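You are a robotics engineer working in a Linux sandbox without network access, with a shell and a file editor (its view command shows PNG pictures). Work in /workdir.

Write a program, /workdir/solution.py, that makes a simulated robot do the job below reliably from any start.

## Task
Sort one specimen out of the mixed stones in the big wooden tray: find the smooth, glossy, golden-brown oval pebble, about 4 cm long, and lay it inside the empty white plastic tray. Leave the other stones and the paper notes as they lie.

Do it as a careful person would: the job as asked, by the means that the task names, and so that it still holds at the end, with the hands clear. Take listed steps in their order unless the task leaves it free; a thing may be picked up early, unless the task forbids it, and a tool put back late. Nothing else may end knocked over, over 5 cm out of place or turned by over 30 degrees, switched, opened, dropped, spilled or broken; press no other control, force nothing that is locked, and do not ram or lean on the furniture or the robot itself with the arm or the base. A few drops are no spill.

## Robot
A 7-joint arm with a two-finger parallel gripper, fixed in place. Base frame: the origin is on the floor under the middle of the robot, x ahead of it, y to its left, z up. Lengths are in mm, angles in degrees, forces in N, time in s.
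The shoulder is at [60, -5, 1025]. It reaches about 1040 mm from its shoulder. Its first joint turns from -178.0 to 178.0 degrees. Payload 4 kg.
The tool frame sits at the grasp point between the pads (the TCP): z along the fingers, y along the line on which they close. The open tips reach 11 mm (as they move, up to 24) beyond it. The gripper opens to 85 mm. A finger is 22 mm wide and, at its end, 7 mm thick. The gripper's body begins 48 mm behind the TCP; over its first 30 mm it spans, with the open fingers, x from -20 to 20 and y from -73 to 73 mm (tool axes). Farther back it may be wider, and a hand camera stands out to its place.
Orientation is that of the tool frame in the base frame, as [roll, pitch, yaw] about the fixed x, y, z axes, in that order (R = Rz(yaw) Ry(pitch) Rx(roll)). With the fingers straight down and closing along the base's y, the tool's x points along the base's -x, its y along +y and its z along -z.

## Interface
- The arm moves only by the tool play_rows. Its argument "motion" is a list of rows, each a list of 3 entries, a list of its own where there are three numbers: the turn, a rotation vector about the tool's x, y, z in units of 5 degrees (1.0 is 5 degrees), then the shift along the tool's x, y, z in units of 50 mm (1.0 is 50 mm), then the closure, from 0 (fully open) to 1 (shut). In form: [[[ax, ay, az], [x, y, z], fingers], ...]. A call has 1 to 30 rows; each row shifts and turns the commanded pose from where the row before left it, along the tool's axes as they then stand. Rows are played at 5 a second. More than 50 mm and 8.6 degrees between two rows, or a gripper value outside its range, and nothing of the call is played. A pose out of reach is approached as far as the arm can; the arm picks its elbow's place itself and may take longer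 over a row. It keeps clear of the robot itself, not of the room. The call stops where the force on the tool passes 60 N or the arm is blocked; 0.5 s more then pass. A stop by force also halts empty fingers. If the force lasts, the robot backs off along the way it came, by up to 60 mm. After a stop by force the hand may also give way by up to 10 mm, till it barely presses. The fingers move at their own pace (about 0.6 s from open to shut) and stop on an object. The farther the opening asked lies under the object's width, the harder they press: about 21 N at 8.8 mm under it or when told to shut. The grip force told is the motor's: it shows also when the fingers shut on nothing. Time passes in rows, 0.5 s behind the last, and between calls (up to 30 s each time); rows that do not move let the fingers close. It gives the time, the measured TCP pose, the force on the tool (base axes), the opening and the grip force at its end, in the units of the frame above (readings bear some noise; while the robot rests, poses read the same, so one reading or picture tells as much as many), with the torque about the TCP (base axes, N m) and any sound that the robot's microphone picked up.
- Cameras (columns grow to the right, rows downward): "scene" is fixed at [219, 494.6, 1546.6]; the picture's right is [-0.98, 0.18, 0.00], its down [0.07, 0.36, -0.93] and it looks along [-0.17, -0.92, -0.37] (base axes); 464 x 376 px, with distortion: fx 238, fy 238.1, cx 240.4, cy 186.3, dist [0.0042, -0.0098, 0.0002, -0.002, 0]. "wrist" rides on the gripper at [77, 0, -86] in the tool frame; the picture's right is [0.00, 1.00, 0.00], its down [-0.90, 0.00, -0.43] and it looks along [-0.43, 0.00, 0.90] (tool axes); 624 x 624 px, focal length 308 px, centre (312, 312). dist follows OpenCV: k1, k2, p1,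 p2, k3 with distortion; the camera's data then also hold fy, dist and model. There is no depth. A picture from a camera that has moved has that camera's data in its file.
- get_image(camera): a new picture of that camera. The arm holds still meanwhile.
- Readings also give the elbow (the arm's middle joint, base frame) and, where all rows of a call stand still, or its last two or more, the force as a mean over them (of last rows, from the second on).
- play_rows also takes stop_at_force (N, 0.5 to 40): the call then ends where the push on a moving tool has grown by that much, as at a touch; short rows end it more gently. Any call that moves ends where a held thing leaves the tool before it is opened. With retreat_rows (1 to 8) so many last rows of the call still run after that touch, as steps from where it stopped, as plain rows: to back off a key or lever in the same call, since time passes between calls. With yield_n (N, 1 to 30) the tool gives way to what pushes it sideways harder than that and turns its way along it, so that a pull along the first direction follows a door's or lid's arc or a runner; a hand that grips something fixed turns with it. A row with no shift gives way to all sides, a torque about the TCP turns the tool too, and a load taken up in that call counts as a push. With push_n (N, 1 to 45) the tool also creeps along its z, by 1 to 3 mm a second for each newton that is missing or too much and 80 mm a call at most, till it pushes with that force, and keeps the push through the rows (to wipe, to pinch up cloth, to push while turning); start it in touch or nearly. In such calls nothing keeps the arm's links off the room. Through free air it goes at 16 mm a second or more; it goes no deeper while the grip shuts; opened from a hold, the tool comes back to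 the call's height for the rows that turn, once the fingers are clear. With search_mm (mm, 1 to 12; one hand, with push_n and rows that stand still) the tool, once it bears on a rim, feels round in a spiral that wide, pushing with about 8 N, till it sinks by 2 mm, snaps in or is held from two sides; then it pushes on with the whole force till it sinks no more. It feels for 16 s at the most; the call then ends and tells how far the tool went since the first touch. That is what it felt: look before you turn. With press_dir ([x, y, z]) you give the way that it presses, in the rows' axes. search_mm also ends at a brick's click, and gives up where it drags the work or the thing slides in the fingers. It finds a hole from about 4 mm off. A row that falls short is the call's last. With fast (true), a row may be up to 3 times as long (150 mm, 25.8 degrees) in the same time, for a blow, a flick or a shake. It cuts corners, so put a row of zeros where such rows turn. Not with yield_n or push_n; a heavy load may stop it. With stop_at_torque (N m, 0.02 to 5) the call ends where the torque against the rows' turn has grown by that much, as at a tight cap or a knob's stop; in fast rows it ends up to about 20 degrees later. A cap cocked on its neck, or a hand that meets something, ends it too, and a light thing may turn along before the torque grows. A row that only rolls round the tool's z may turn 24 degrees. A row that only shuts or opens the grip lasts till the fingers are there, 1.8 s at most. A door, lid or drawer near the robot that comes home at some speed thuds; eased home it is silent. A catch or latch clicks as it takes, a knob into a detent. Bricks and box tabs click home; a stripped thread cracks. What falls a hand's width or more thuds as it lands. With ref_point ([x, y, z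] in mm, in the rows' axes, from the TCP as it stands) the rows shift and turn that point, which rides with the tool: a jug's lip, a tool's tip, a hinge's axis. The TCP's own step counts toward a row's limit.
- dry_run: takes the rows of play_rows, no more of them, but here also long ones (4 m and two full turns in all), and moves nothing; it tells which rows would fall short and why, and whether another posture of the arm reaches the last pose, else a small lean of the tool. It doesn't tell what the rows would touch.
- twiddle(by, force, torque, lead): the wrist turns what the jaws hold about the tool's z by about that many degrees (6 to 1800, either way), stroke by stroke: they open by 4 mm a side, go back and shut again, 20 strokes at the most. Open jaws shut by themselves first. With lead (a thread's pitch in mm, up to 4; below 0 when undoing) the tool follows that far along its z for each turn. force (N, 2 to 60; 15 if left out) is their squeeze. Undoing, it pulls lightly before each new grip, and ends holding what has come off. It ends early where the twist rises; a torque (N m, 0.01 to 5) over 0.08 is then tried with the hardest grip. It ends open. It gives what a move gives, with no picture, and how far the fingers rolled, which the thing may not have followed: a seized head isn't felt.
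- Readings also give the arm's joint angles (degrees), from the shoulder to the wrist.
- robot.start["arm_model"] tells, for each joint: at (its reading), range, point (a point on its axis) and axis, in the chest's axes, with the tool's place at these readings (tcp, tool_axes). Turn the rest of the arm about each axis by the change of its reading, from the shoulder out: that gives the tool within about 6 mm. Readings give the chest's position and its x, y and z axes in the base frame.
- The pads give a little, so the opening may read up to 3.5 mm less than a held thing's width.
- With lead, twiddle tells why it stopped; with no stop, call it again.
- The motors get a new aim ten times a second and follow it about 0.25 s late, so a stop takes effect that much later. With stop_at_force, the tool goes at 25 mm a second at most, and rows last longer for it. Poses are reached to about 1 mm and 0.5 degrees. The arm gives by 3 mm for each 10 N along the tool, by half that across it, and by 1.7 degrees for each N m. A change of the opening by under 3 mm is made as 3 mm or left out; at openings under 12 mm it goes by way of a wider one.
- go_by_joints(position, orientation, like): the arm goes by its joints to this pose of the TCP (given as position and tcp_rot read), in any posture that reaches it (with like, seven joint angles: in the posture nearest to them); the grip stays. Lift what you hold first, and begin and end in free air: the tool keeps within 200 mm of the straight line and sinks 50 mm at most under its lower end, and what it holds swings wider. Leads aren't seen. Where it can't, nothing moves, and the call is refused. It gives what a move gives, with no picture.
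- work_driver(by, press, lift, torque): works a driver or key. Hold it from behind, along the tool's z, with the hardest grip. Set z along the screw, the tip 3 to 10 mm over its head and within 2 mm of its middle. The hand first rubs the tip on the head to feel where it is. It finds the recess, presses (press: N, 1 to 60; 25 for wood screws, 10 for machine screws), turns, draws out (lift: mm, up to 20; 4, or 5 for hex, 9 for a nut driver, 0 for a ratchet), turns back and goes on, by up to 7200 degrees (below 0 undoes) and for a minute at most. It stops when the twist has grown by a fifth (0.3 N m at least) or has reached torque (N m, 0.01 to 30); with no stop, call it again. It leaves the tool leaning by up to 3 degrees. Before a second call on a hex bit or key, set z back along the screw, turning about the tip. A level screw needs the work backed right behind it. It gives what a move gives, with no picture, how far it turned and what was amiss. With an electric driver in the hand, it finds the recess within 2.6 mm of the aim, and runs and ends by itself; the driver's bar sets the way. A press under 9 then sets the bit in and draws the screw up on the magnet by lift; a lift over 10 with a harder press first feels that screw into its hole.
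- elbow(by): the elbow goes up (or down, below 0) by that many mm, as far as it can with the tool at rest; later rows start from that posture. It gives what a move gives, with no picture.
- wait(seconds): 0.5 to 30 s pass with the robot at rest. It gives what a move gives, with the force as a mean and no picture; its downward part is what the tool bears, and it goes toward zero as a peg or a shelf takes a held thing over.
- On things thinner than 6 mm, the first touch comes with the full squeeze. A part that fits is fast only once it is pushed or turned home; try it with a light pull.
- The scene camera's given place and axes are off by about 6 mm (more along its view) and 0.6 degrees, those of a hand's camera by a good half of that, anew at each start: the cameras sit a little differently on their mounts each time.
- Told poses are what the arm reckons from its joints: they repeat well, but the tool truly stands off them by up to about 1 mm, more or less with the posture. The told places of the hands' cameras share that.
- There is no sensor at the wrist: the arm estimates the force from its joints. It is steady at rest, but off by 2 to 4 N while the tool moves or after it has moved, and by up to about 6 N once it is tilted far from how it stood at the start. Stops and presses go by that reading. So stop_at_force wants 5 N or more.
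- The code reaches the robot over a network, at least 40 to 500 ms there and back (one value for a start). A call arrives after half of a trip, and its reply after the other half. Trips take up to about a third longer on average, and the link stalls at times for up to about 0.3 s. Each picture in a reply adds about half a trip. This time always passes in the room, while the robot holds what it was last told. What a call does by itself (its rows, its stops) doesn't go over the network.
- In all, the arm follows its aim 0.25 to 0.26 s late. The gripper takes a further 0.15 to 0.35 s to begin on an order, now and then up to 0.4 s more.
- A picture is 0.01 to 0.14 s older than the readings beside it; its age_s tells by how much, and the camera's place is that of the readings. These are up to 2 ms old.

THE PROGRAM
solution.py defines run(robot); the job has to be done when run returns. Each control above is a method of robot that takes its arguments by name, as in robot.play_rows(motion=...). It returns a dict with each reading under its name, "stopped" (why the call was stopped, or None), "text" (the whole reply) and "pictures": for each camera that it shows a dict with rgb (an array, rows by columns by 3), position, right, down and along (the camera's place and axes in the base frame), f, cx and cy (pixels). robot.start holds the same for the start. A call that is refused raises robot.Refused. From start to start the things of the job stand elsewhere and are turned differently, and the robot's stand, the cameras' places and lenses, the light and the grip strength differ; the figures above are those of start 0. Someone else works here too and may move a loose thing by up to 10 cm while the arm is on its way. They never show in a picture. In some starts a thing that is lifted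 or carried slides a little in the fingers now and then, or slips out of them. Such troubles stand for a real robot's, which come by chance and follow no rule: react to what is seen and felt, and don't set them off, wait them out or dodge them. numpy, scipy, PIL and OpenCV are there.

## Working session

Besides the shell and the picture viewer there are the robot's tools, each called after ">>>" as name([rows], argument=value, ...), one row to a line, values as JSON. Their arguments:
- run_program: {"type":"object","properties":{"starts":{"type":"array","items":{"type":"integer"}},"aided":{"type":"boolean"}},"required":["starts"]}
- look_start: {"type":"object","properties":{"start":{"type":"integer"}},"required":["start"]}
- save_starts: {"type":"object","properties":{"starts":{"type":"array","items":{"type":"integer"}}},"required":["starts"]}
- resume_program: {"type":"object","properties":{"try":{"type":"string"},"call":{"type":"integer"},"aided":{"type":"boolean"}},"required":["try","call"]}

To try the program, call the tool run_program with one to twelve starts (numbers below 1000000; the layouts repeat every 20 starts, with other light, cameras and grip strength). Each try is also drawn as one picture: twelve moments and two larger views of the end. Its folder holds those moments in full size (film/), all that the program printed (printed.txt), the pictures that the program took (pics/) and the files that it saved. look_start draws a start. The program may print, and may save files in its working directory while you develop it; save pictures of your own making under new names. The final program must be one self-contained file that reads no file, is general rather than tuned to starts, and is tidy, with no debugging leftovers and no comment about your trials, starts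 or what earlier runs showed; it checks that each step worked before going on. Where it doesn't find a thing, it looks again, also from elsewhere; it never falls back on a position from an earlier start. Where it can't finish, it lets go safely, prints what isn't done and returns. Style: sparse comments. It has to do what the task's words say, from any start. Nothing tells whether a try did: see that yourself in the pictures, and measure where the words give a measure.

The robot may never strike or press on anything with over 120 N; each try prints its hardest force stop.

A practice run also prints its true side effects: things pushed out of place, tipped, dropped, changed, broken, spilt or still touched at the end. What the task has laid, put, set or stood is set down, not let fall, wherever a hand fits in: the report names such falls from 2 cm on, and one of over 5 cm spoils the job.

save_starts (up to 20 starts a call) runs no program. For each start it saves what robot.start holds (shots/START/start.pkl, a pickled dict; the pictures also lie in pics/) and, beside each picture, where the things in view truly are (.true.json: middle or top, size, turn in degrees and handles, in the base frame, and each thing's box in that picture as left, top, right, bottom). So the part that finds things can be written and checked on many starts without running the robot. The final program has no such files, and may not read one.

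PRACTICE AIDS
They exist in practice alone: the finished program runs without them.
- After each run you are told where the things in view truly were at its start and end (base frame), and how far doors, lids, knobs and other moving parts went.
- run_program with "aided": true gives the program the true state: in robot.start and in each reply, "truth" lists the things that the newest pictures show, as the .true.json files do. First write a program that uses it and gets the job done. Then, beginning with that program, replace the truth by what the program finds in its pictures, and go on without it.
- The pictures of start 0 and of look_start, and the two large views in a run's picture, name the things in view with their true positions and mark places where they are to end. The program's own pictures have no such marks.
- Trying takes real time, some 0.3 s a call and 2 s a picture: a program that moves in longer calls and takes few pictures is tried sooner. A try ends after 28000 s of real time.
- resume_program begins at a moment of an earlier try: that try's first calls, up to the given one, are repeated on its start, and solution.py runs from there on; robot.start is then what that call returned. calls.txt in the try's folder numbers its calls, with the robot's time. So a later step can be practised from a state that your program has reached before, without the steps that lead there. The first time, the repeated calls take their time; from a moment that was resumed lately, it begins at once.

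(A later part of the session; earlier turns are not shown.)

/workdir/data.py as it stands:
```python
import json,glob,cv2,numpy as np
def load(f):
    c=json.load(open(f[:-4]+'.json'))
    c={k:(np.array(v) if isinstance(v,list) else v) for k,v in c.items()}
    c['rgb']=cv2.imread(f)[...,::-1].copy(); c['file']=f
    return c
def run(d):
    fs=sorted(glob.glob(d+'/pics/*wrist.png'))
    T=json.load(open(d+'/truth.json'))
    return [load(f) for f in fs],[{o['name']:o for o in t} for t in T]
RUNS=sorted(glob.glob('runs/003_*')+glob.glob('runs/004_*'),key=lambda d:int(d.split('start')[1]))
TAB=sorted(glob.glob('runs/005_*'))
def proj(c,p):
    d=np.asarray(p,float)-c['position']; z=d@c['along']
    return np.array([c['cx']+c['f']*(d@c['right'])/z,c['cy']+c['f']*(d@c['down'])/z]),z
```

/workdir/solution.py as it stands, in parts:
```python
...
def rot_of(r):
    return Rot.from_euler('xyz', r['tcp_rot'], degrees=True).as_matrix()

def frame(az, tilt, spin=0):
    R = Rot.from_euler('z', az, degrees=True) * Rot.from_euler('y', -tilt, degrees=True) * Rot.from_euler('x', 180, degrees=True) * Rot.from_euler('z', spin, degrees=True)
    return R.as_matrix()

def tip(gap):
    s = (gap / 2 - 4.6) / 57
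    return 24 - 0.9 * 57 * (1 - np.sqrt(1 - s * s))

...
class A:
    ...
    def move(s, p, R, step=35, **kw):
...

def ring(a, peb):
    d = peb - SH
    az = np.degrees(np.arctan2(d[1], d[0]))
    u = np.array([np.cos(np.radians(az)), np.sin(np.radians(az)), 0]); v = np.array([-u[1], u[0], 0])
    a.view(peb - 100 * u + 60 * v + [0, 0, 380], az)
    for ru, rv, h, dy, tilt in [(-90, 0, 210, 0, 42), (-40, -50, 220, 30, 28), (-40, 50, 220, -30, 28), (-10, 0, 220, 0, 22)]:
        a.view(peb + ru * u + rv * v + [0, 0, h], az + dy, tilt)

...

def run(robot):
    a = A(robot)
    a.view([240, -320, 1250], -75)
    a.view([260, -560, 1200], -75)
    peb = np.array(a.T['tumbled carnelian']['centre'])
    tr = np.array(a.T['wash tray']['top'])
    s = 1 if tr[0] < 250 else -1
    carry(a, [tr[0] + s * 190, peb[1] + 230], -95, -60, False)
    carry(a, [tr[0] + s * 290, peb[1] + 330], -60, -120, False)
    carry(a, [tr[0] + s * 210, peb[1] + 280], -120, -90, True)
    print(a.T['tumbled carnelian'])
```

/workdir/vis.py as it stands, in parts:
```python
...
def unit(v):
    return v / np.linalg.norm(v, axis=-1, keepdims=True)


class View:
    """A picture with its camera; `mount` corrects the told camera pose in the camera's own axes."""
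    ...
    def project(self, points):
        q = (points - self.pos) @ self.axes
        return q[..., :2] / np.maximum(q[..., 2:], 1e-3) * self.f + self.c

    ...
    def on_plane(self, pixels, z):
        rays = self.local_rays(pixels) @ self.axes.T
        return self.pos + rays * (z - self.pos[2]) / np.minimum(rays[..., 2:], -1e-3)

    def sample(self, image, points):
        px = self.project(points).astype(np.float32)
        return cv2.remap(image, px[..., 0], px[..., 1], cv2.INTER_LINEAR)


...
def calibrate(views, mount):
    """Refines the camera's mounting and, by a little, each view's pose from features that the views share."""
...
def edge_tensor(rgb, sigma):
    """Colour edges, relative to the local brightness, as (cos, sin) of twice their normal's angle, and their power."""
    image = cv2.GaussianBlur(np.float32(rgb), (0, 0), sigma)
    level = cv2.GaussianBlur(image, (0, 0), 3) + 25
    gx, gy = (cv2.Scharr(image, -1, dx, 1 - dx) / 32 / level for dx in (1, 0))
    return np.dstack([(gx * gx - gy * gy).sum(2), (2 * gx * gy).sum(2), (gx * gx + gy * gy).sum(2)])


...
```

View /workdir/v/m.png

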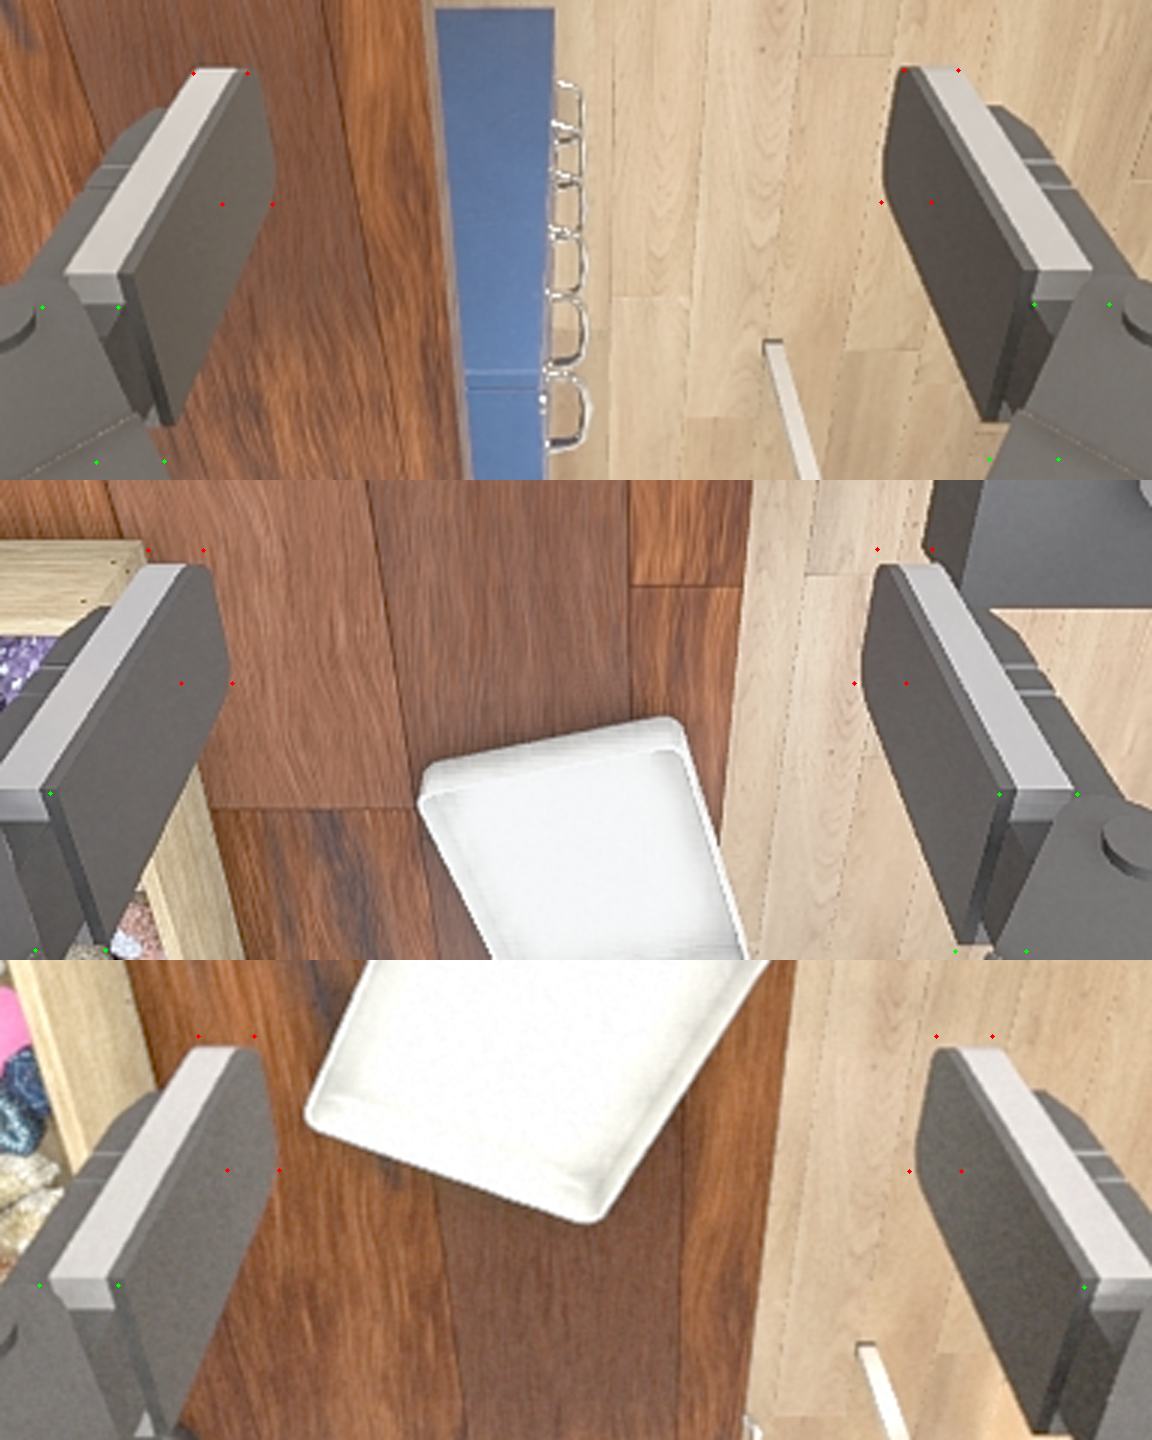

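```bash
cd /workdir; cat > t3.py <<'EOF'
from data import *
from vis import *
np.set_printoptions(precision=2,suppress=True,linewidth=200)
AX=Rotation.from_matrix(np.array([[0,1,0],[-.9023,0,-.431],[-.431,0,.9023]]).T).as_matrix()
def lines(g):
    yi,yo,zt,zr,xf,yf=g
    L=[((11,yi,zr+1),(11,yi,zt-2),14),((11,yo,zr+1),(11,yo,zt-2),14),((11,yi+.5,zt),(11,yo-.5,zt),5),((11,yi+.5,zr),(11,yo-.5,zr),5),((xf,yf,zr+4),(xf,yf,zt-5),8)]
    A=[];B=[]
    for s in (1,-1):
        for a,b,n in L:
            p=np.linspace(a,b,n)*[1,s,1]; A.append(p); B.append(p+unit(p[1]-p[0]))
    return np.vstack(A),np.vstack(B)
def pr(P,m):
    q=(P-np.array([77,0,-86.])-AX@m[:3])@AX@Rotation.from_rotvec(m[3:],degrees=True).as_matrix()
    return q[:,:2]/q[:,2:]*308.2+311.5
def score(T,m,g):
    A,B=lines(g); a=pr(A,m); t=unit(pr(B,m)-a)
    e=[ndimage.map_coordinates(T[...,k],a[:,::-1].T,order=1) for k in range(2)]
    return np.mean(np.log1p(np.maximum((t[:,1]**2-t[:,0]**2)*e[0]-2*t[:,0]*t[:,1]*e[1],0)/.03**2))
D=[]
for d in RUNS:
    P,T=run(d); V=[View(p,85) for p in P[3:7]]; m=calibrate(V,np.zeros(6))
    D.append((m,np.mean([edge_tensor(v.rgb,0.8) for v in V],0),np.mean([edge_tensor(v.rgb,2) for v in V],0)))
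g=np.array([43.8,49.3,10.5,-23,-11,42.5])
M=[d[0].copy() for d in D]
for it in range(3):
    for i,(m,T,T2) in enumerate(D):
        f=lambda t,T=T:-score(T,np.r_[t,m[3:]],g)
        t=min((m[:3]+np.array(o) for o in itertools.product(np.arange(-3,3.1,1),repeat=3)),key=f) if it==0 else M[i][:3]
        M[i][:3]=optimize.minimize(f,t,method='Nelder-Mead',options=dict(initial_simplex=np.vstack([t,t+np.eye(3)*.5]),xatol=.02)).x
    g=optimize.minimize(lambda g:-sum(score(d[1],m,g) for d,m in zip(D,M)),g,method='Nelder-Mead',options=dict(initial_simplex=np.vstack([g,g+np.eye(6)*.5]),xatol=.02)).x
    print(g)
df=np.array([AX@(m-d[0])[:3] for m,d in zip(M,D)])
for r,m,d,e in zip(RUNS,M,D,df): print(r[5:],m,e,round(score(d[1],m,g),2))
print(df.mean(0),df.std(0),np.mean(M,0))
EOF
python3 t3.py
```

```text
[ 43.97  49.12  10.82 -23.   -11.42  42.84]
[ 43.97  49.11  10.86 -23.   -11.45  42.85]
[ 43.97  49.12  10.87 -23.01 -11.46  42.86]
003_start0 [ 0.04 -1.13 -2.96  0.3  -0.11  0.19] [-1.   -0.27  0.48] 4.87
004_start1 [ 4.7  -3.24  2.29 -0.15 -0.21  0.06] [-0.11 -0.29  3.17] 5.06
004_start2 [ 3.61 -4.1   0.89 -0.3   0.02 -0.28] [-0.16  0.05  1.77] 4.58
004_start3 [ 0.46  2.17  6.41 -0.29 -0.09  0.08] [-0.68  0.33  3.48] 4.84
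004_start4 [-0.44  0.94 -0.47 -0.04 -0.06 -0.  ] [ 0.25 -0.03  1.77] 4.89
004_start5 [-1.95 -3.27  3.56 -0.05 -0.27  0.03] [-0.33 -0.18  2.92] 4.84
004_start6 [ 1.94 -0.81  2.22 -0.04  0.22  0.07] [-0.35  0.37  2.24] 5.02
004_start7 [ 2.01  1.38 -1.21 -0.01 -0.03  0.21] [-0.08 -0.23  2.06] 4.52
004_start8 [ 0.61 -1.18  0.94  0.36 -0.25 -0.39] [-0.55  0.4   2.97] 4.8
004_start9 [ 1.07 -2.34  6.31  0.12  0.33  0.01] [-0.57  0.06  2.59] 4.31
004_start10 [ 0.42 -1.69  2.57 -0.04  0.48 -0.14] [-0.31 -0.46  4.9 ] 4.73
004_start11 [-1.5   0.36  7.18 -0.1  -0.37  0.05] [-0.56  0.32  5.16] 4.83
004_start12 [ 1.14 -1.83  1.54  0.25 -0.02 -0.32] [-0.8   0.13  4.33] 4.61
003_start14 [-2.34  2.62  7.21 -0.11  0.16  0.04] [-2.1   0.65  1.3 ] 4.83
003_start18 [-1.68  0.97  1.52 -0.34  0.07  0.08] [-2.26  0.8   4.77] 4.87
[-0.64  0.11  2.93] [0.67 0.35 1.35] [ 0.54 -0.74  2.53 -0.03 -0.01 -0.02]
```

```bash
cd /workdir; cp solution.py aided2.py; python3 - <<'EOF'
s=open('solution.py').read()
s=s[:s.index('def ring(')]+'''
def run(robot):
    a = A(robot)
    a.move(np.array([120, -450, 1000.]), frame(-90, 0))
    for gap, tilt, spin in [(85, 0, 0), (52, 0, 0), (38, 0, 0), (30, 0, 0), (38, 20, 0), (38, 35, 0), (45, 15, 90), (45, 30, 90)]:
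        R = frame(-90, tilt, spin)
        a.grip = 1 - gap / 85
        a.move(np.array([120, -450, 845.]), R)
        r = a.move(np.array([120, -450, 805.]), R, step=2, stop_at_force=5)
        Rm = rot_of(r)
        low = min((Rm @ [x, y * (r['finger_gap'] / 2 + 7), tip(r['finger_gap'])])[2] for x in (11, -11) for y in (1, -1))
        print(gap, tilt, spin, r['finger_gap'], r['position'][2], 'model low', round(r['position'][2] + low, 1), r['wrist_force'])
        a.move(np.array([120, -450, 845.]), R)
'''
open('solution.py','w').write(s)
EOF
cat >> vis.py <<'EOF'


def stereo_points(a, b, z_low, z_high):
    """Dense points from two views, by way of two parallel cameras that look down across their baseline."""
    base = np.linalg.norm(b.pos - a.pos)
    x = (b.pos - a.pos) / base
    y = unit(np.cross([0, 0, -1.0], x))
    axes = np.column_stack([x, y, np.cross(x, y)])
    f, size = 330.0, 640
    low = int(f * base / (a.pos[2] - z_low) * 0.85)
    count = int(np.ceil((f * base / (a.pos[2] - z_high) - low) / 16)) * 16
    u, v = np.meshgrid(np.arange(-size // 2 - count, size // 2), np.arange(-size // 2, size // 2))
    rays = np.dstack([u / f, v / f, np.ones(u.shape)])
    images, valid = [], []
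    for view, shift in ((a, 0), (b, low)):
        points = view.pos + 200 * (rays - [shift / f, 0, 0]) @ axes.T
        images.append(view.sample(view.rgb, points))
        valid.append(cv2.erode(view.sample(np.float32(view.free), points), np.ones((7, 7))) > 0.99)
    matcher = cv2.StereoSGBM_create(0, count, 5, P1=500, P2=3000, disp12MaxDiff=1, preFilterCap=31,
                                    uniquenessRatio=12, speckleWindowSize=120, speckleRange=1, mode=cv2.STEREO_SGBM_MODE_HH)
    disparity = matcher.compute(*images) / 16.0
    row, col = np.nonzero((disparity > 0) & valid[0])
    keep = valid[1][row, np.int32(col - disparity[row, col])]
    row, col = row[keep], col[keep]
    return a.pos + (rays[row, col] * (f * base / (disparity[row, col] + low))[:, None]) @ axes.T


class Relief:
    """Heights of the surface on a 1 mm grid around a point."""
    HALF = 130

    def __init__(self, views, centre):
        self.origin = centre[:2] - self.HALF
        n, layers = 2 * self.HALF + 1, []
        for a, b in itertools.combinations(views, 2):
            if not 35 < np.linalg.norm(a.pos - b.pos) < 95:
                continue
            points = stereo_points(a, b, centre[2] - 35, centre[2] + 85)
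            cell = np.int32(np.round(points[:, :2] - self.origin))
            inside = np.all((cell >= 0) & (cell < n), 1)
            layer = np.full((n, n), -np.inf)
            np.maximum.at(layer, tuple(cell[inside].T), points[inside, 2])
            layers.append(layer)
        stack = np.sort(layers, 0)[::-1]
        seen = np.isfinite(stack).sum(0)
        self.seen = seen
        self.raw = np.take_along_axis(stack, (seen // 2)[None], 0)[0]
EOF
cat > t4.py <<'EOF'
from data import *
from vis import *
import time
ims=[]
for d,i in [(RUNS[0],3),(RUNS[9],3),(TAB[0],14),(TAB[2],14)]:
    P,T=run(d); V=[View(p,85) for p in P[i:i+4]]; m=calibrate(V,np.zeros(6))
    c=np.array(T[i+3]['tumbled carnelian']['centre']); t0=time.time()
    R=Relief(V,c); print(time.time()-t0,R.seen.max())
    h=R.raw-(808 if i==3 else 800)
    a=cv2.applyColorMap(np.uint8(np.sqrt(np.clip((h+2)/70,0,1))*255),cv2.COLORMAP_TURBO); a[R.seen==0]=0; a[R.seen==1]//=2
    g=np.dstack(np.meshgrid(np.arange(261)+R.origin[0],np.arange(261)+R.origin[1],indexing='ij')+(np.where(R.seen>0,R.raw,808),))
    o=V[3].sample(V[3].rgb,g)[...,::-1]
    ims.append(cv2.resize(np.vstack([a.transpose(1,0,2)[:,::-1],o.transpose(1,0,2)[:,::-1]]),None,fx=1.8,fy=1.8,interpolation=cv2.INTER_NEAREST))
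    if i==3:
        np.set_printoptions(precision=0,suppress=True,linewidth=200); print(h[130-36:130+45:4,130-28:130+37:4].T[:,::-1])
cv2.imwrite('v/m.png',np.hstack(ims))
EOF
python3 t4.py
```

```text
1.7150917053222656 5
[[  2.   1.   1.   2.   2.   1.   4.   2.   2.   2.   2.   2.   1.   2.   2.   2.   2.   2.   2.   2.   2.]
 [  1.   0.   1.   2.   0.   4.   4.   3.   3.   2.   2.   2.   1.   2.   2.   2.   2.   2.   2.   2.   2.]
 [ -3.   0.   2.   2.   1.   3.   6.   3.   4.   3.   2.   2.   2.   1.   2.   2.   2.   2.   2.   2.   2.]
 [  3.   3.   1.   2.   2.   2.   6.   4. -inf  15.  12.  17.  10. -inf   4.   3.   2.   2.   2.   2.   2.]
 [  1.  -0.   1.   1.   2.   2.   4.  10.  17.  18.  18.  18.  15.  14.  12.   2.   2.   2.   2.   2.   2.]
 [  0.   2.   1.   2.   3.   3.   6.  17.  17.  22.  23.  23.  22.  12.  14.  13.   3.   2.   2.   2.   2.]
 [  2.   2.   2.   7.   7.   8.  10.  17.  22.  24.  24.  24.  23.  14.  14.  12.   9.   2.   2.   2.   2.]
 [  2.  13.  13.  12.  11.  10.   9.  14.  22.  23.  24.  24.  16.  12.  12.  12.   9.   2.   2.   2.   2.]
 [ 16.  15.  14.  13.  12.  11.   9.  14.  21.  22.  23.  22.  13.  14.  11.   9.   3.   3.   2.   2.   1.]
 [ 15.  14.   9.  12.   9.   9.   9.  13.  14.  20.  19.  20.  17.  17.   9.   2.   2.   2.   2.   2.   1.]
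 [  5.  10.   4.   3.   3.   7.   8.  11.  11.  11.  12.  11.   9.   6.   4.   2.   2.   2.   2.   2.   1.]
 [  3.   5.   4.   7.   4.   8.   8.   9.   8.   7.   5.   4.   3.   3.   2.   2.   2.   2.   2.   2.   2.]
 [  4.   3.   4.   5.   2.   1.   7.   6.   5.   6.   4.   3.   2.   3.   2.   2.   2.   2.   2.   2.   3.]
 [  2.   2.   4.   6.   5.   6.   7.   7.   5.   4.   4.   3.   2.   2.   2.   2.   2.   2.   2.   2.   4.]
 [  2.   2.   7.   7.   7.   7.   7.   7.   5.   3.   2.   2.   2.   2.   2.   2.   2.   2.  10.  11.  11.]
 [  6.   6.   7.   7.   7.   7.   7.   7.   5.   3.   2.   3.   2.   2.   2.   2.   2.   4.  11.  12.  12.]
 [  7.   7.   7.   7.   7.   7.   7.   7.   6.   4.   2.   3.   2.   2.   2.   2.   2.   4.   9.  12.  13.]]
1.7171270847320557 5
[[ -0.  -0.   1.   1.  -2.   1.   1.   1.   1.   0.   1.   1.   1.   1.   1.   1.   2.   1.   0.   1.   1.]
 [  1.   3.   1.  -1.   1.   2.   3.   0.   1.   1.  -0.   2.   2.   1.   1.  -1.  -1.   0.   1.   1.   1.]
 [ -8.   2.  -0.   1.   1.  -8.   3.   1.   6.   1.   2.   3.   4.   1.   1.   0.   0.   0.   1.   1.   1.]
 [  5.   1.  -0.  -7.   1.   0. -inf  19.  20.  15.  15.  13.  10. -inf  -0.   1.   0.   0.   0.   1.   1.]
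 [  1.   0.   6.   3.   0.  -2.   7.  13.  16.  16.  16.  16.  13.  13.  11.   2.   1.   0.   1.   1.   1.]
 [ -0.  -0.   6.   3.   1.  16.   7.  16.  16.  19.  22.  20.  15.  14.  13.   3.  -0.   0.   1.   1.   1.]
 [  0.   8.   9.   8.   6.   8.  13.  16.  17.  23.  22.  20.  14.  12.  13.  11.  -0.   0.   1.   1.   1.]
 [  8.  11.  11.  10.   9.   8.  12.  15.  15.  19.  22.  21.  15.  11.  12.  11.   2.   1.   1.   1.   1.]
 [ 15.  14.  14.  12.  11.   9.   8.  14.  15.  15.  15.   9.  12.  13.  11.   9.   2.   2.   1.   1.   0.]
 [ 14.  13.  10.  11.  10.   9.   8.  12.  14.  15.  15.   8.  13.  12.   8.   4.   2.   1.   1.   1.   1.]
 [ 10.  11.   9.   8.  10.   7.   7.  10.   9.  10.  11.  10.   9.   7.   7.   2.   1.   1.   1.   1.   1.]
 [ 11.  14.   7.   7.   8.   8.   8.   6.   8.   7.   5.   3.   4.   2.   2.   1.   1.   1.   1.   1.   1.]
 [  2.   0.   2.   5.   6.   6.   3.   2.   4.   3.   2.   1.   1.   1.   1.   2.   0.   1.   1.   1.   0.]
 [  2.   2.   4.   5.   5.   5.   5.   2.   3.   5.   2.   2.   1.   0.   1.   1.   1.   1.   1.  -0.  -0.]
 [  1.   2.   5.   5.   6.   6.   6.   4.   3.   3.   2.   1.   1.   1.   1.   1.   1.   0.   9.  10.  10.]
 [  5.   5.   5.   6.   6.   6.   6.   5.   4.   3.   3.   0.   1.   0.   1.   1.   1.   6.  10.  11.  11.]
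 [  5.   5.   6.   6.   5.   6.   6.   6.   5.   2.   3.   1.   1.   1.   1.   1.   1.   6.   8.  10.  11.]]
1.527204990386963 5
1.5443661212921143 5
```

>>> run_program(starts=[0], aided=true)

```text
start 0: the program ran to its end; ended at 52 s after 25 calls; force stops 0; side effects: none; picture: runs/006_start0/film.png
truly, at the start (base frame, mm): tumbled carnelian middle [331.0, -724.0, 820.0], turned -180.0 degrees; wash tray top [353.0, -362.0, 804.0], turned -57.0 degrees; white plastic tray middle [353.0, -362.0, 812.0], turned -57.0 degrees
truly, at the end (base frame, mm): tumbled carnelian middle [331.0, -724.0, 820.0], turned -180.0 degrees; wash tray top [353.0, -362.0, 804.0], turned -57.0 degrees; big amethyst cluster middle [177.0, -612.0, 829.0], turned -180.0 degrees; pale amethyst middle [159.0, -659.0, 829.0], turned 180.0 degrees; long dark amethyst middle [209.0, -655.0, 824.0], turned 180.0 degrees; porcelain streak plate middle [-20.0, -640.0, 803.0], turned 180.0 degrees; white plastic tray middle [353.0, -362.0, 812.0], turned -57.0 degrees; grey and purple jasper middle [171.0, -719.0, 822.0], turned 180.0 degrees; white magnesite slab middle [274.0, -683.0, 815.0], turned 180.0 degrees; long pink dolomite middle [243.0, -718.0, 816.0], turned 180.0 degrees; small pink dolomite middle [227.0, -739.0, 817.0], turned 180.0 degrees; red banded jasper middle [172.0, -773.0, 823.0], turned 180.0 degrees; blue agate slice middle [365.0, -665.0, 811.0], turned 180.0 degrees; orange baryte cluster middle [263.0, -753.0, 826.0], turned 180.0 degrees; green agate note middle [366.0, -689.0, 810.0], its own corners [[383.0, -658.0, 808.0], [342.0, -666.0, 808.0], [327.0, -703.0, 808.0], [391.0, -711.0, 819.0]], 100% lying open;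 mauve lepidolite cluster middle [223.0, -778.0, 821.0], turned 180.0 degrees
85 0 0 85.1 811.1 model low 799.9 [-0.7, -1.0, 1.2]
52 0 0 52.4 820.5 model low 800.2 [-0.8, 0.4, 2.3]
38 0 0 38.4 822.7 model low 800.3 [-1.6, 0.8, 1.3]
30 0 0 29.9 823.4 model low 800.1 [-1.9, 2.5, 1.0]
38 20 0 38.0 825.0 model low 800.2 [-0.8, -0.5, 0.6]
38 35 0 38.0 824.9 model low 800.3 [-1.6, 0.2, 3.5]
45 15 90 45.3 828.1 model low 799.8 [-1.8, -0.2, 1.5]
45 30 90 45.3 832.6 model low 799.3 [-2.9, -0.4, 0.1]
```

View /workdir/v/m.png

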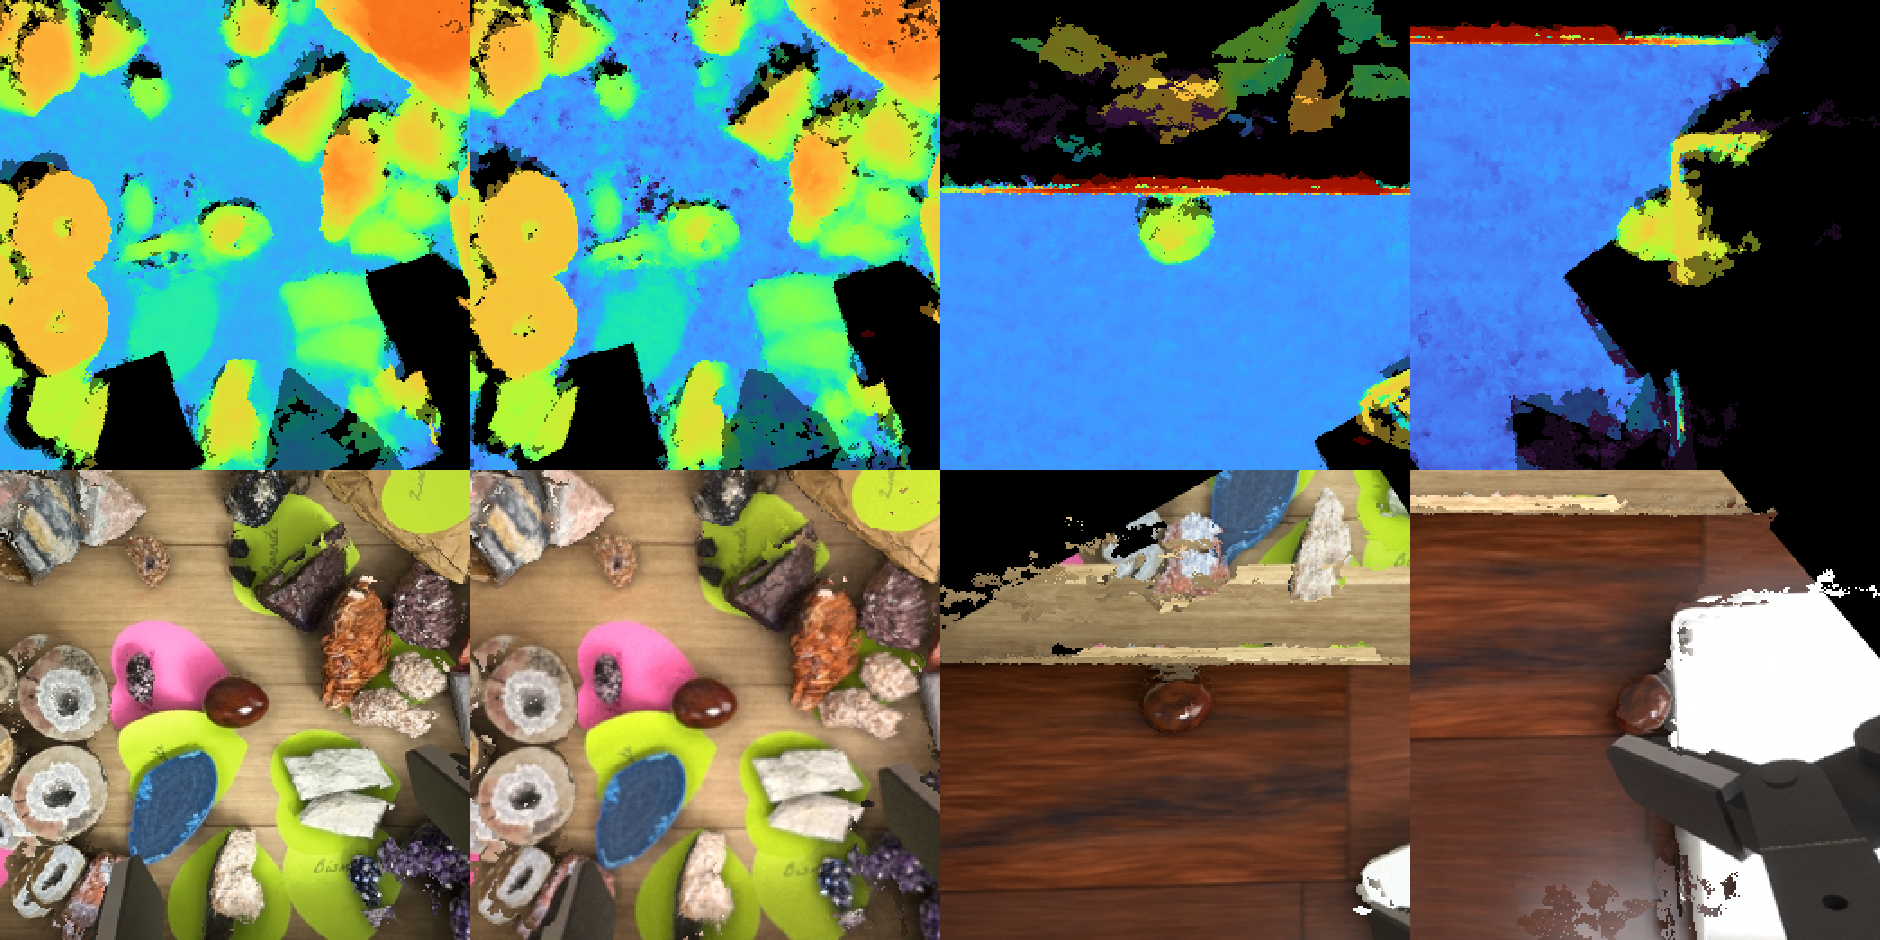

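```bash
cd /workdir; cat >> vis.py <<'EOF'


def top_view(view, centre, half, cell):
    """The picture laid onto the level plane through `centre`: grid points, colours and what is really seen."""
    steps = np.arange(-half, half + cell / 2, cell)
    grid = centre + np.dstack([*np.meshgrid(steps, steps), np.zeros((len(steps),) * 2)])
    return grid, view.sample(view.rgb, grid), view.sample(np.float32(view.free), grid) > 0.99


def is_amber(rgb):
    r, g, b = np.moveaxis(np.float32(rgb) + 2, -1, 0)
    return (r > 1.35 * g) & (r > 1.45 * b) & (b < 1.25 * g) & (g < 115)


def oval_kernels():
    x, y = np.meshgrid(*[np.arange(-25.0, 26)] * 2)
    for (a, b), yaw in itertools.product([(18.3, 14.5), (18.3, 12), (20, 16.5)], range(0, 180, 30)):
        c, s = np.cos(np.radians(yaw)), np.sin(np.radians(yaw))
        u, v = x * c + y * s, y * c - x * s
        ring = np.exp(-0.5 * ((np.hypot(u / a, v / b) - 1) * np.sqrt(a * b) / 1.1) ** 2)
        normal = 2 * (np.arctan2(v / b ** 2, u / a ** 2) + np.radians(yaw))
        yield yaw, [np.float32(ring * f(normal) / ring.sum()) for f in (np.cos, np.sin)]


def spot_pebbles(view, centre, half):
    """Smooth amber ovals of the pebble's size, best first, as (score, point, yaw)."""
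    grid, rgb, seen = top_view(view, centre, half, 1.0)
    tensor = edge_tensor(rgb, 0.7)
    edges = tensor[..., :2] / (tensor[..., 2:] + 0.02 ** 2) * cv2.erode(np.uint8(seen), np.ones((5, 5)))[..., None]
    yaws, kernels = zip(*oval_kernels())
    response = np.array([sum(cv2.filter2D(edges[..., k], -1, kernel[k]) for k in range(2)) for kernel in kernels])
    oval = response.max(0)
    disc = np.hypot(*np.mgrid[-11:12, -11:12]) <= 11
    amber = cv2.filter2D(np.float32(is_amber(rgb) & seen), -1, np.float32(disc / disc.sum()))
    oval[amber < 0.4] = 0
    found = []
    for i, j in zip(*np.nonzero((oval == ndimage.maximum_filter(oval, 25)) & (oval > 0.15))):
        if min(i, j) < 11 or max(i, j) >= len(oval) - 11:
            continue
        patch = np.s_[i - 11:i + 12, j - 11:j + 12]
        green = np.float32(rgb[patch][..., 1][disc])
        rough = np.percentile(np.sqrt(tensor[patch][..., 2][disc]), 40)
        glint = (green.max() + 20) / (np.median(green) + 20)
        found.append((oval[i, j], grid[i, j], yaws[response[:, i, j].argmax()], amber[i, j], rough, glint,np.median(green)))
    return sorted(found, key=lambda c: -c[0])
EOF
cat > t5.py <<'EOF'
from data import *
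from vis import *
import pickle
out=[]
for d in RUNS+TAB:
    P,T=run(d)
    idx=[(1,85),(2,85),(3,85),(4,85),(5,85),(6,85),(7,52),(13,85)] if d in RUNS else [(i,85) for i in range(1,18)]
    for i,gap in idx:
        v=View(P[i],gap); t=T[i].get('tumbled carnelian')
        h=v.pos[2]-815; c=v.on_plane(np.array([312.,250]),815)
        tp=np.array(t['centre']) if t else None
        vis_=False
        if t:
            u=v.project(tp); vis_=bool(np.all((u>15)&(u<609)) and v.free[int(u[1]),int(u[0])])
        C=spot_pebbles(v,c,min(int(h*1.1),460))
        hit=False
        for k in C:
            ok=t is not None and np.linalg.norm(v.project(k[1])-v.project(tp))<12*308/h; hit|=ok
            out.append((ok,d,i,h,k))
        if vis_ and not hit: print('miss',d,i,u.round())
pickle.dump(out,open('c.pkl','wb'))
np.set_printoptions(precision=3,suppress=True,linewidth=200)
for name,sel in [('true tray',lambda o:o[0] and (o[1] in RUNS or o[2]<3)),('true table',lambda o:o[0] and o[1] in TAB and o[2]>2),('false',lambda o:not o[0])]:
    F=np.array([[o[4][0],*o[4][3:]] for o in out if sel(o)]); print(name,len(F)); print(np.percentile(F,[0,5,50,95,100],axis=0))
for o in sorted([o for o in out if not o[0]],key=lambda o:-o[4][0])[:15]: print(o[1][5:],o[2],int(o[3]),o[4][1].round(),np.array([o[4][0],*o[4][3:]]))
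EOF
time python3 t5.py
```

```text
true tray 123
[[ 0.811  0.711  0.049  3.    29.   ]
 [ 0.837  0.789  0.052  3.193 40.   ]
 [ 0.878  0.889  0.071  3.716 51.   ]
 [ 0.958  0.936  0.092  4.361 63.   ]
 [ 0.967  0.958  0.113  5.082 69.   ]]
true table 54
[[ 0.41   0.759  0.047  2.907 34.   ]
 [ 0.517  0.779  0.051  3.301 40.   ]
 [ 0.626  0.878  0.076  3.685 51.5  ]
 [ 0.683  0.958  0.095  4.352 59.35 ]
 [ 0.706  0.973  0.099  4.45  63.   ]]
false 20680
[[  0.15    0.401   0.      1.032   0.   ]
 [  0.179   0.456   0.017   1.082  35.   ]
 [  0.253   1.      0.031   1.181  57.   ]
 [  0.368   1.      0.076   2.     99.   ]
 [  0.539   1.      0.233  12.5   187.   ]]
004_start9 2 388 [ 418. -808.  815.] [ 0.539  0.464  0.139  1.81  80.   ]
004_start12 1 435 [ 227. -768.  815.] [ 0.518  0.594  0.129  3.527 54.   ]
004_start9 2 388 [ 107. -772.  815.] [  0.517   0.408   0.05    1.29  118.   ]
004_start11 13 249 [ 232. -524.  815.] [ 0.516  1.     0.035  1.148 41.   ]
004_start11 2 382 [ 642. -825.  815.] [ 0.514  1.     0.048  1.266 44.   ]
004_start11 1 436 [ 227. -469.  815.] [ 0.511  1.     0.035  1.24  55.   ]
004_start9 5 215 [ 420. -807.  815.] [ 0.511  0.446  0.131  1.771 89.   ]
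005_start46 3 378 [ 672. -673.  815.] [ 0.51   1.     0.029  1.149 47.   ]
005_start23 2 386 [ 633. -762.  815.] [ 0.507  1.     0.035  1.24  55.   ]
004_start6 4 215 [ 258. -930.  815.] [ 0.507  0.775  0.04   1.264 71.   ]
004_start4 6 215 [ 253. -879.  815.] [  0.506   0.477   0.037   1.366 114.   ]
004_start12 5 215 [ 175. -821.  815.] [ 0.502  0.573  0.098  2.093 34.   ]
004_start4 5 214 [ 253. -880.  815.] [  0.5     0.642   0.029   1.419 109.   ]
004_start9 2 388 [ 116. -930.  815.] [  0.5     0.692   0.068   1.236 103.   ]
004_start9 1 434 [ 109. -782.  815.] [  0.5     0.472   0.047   1.307 117.   ]
real	2m1.286s
user	1m58.334s
sys	0m2.762s
```

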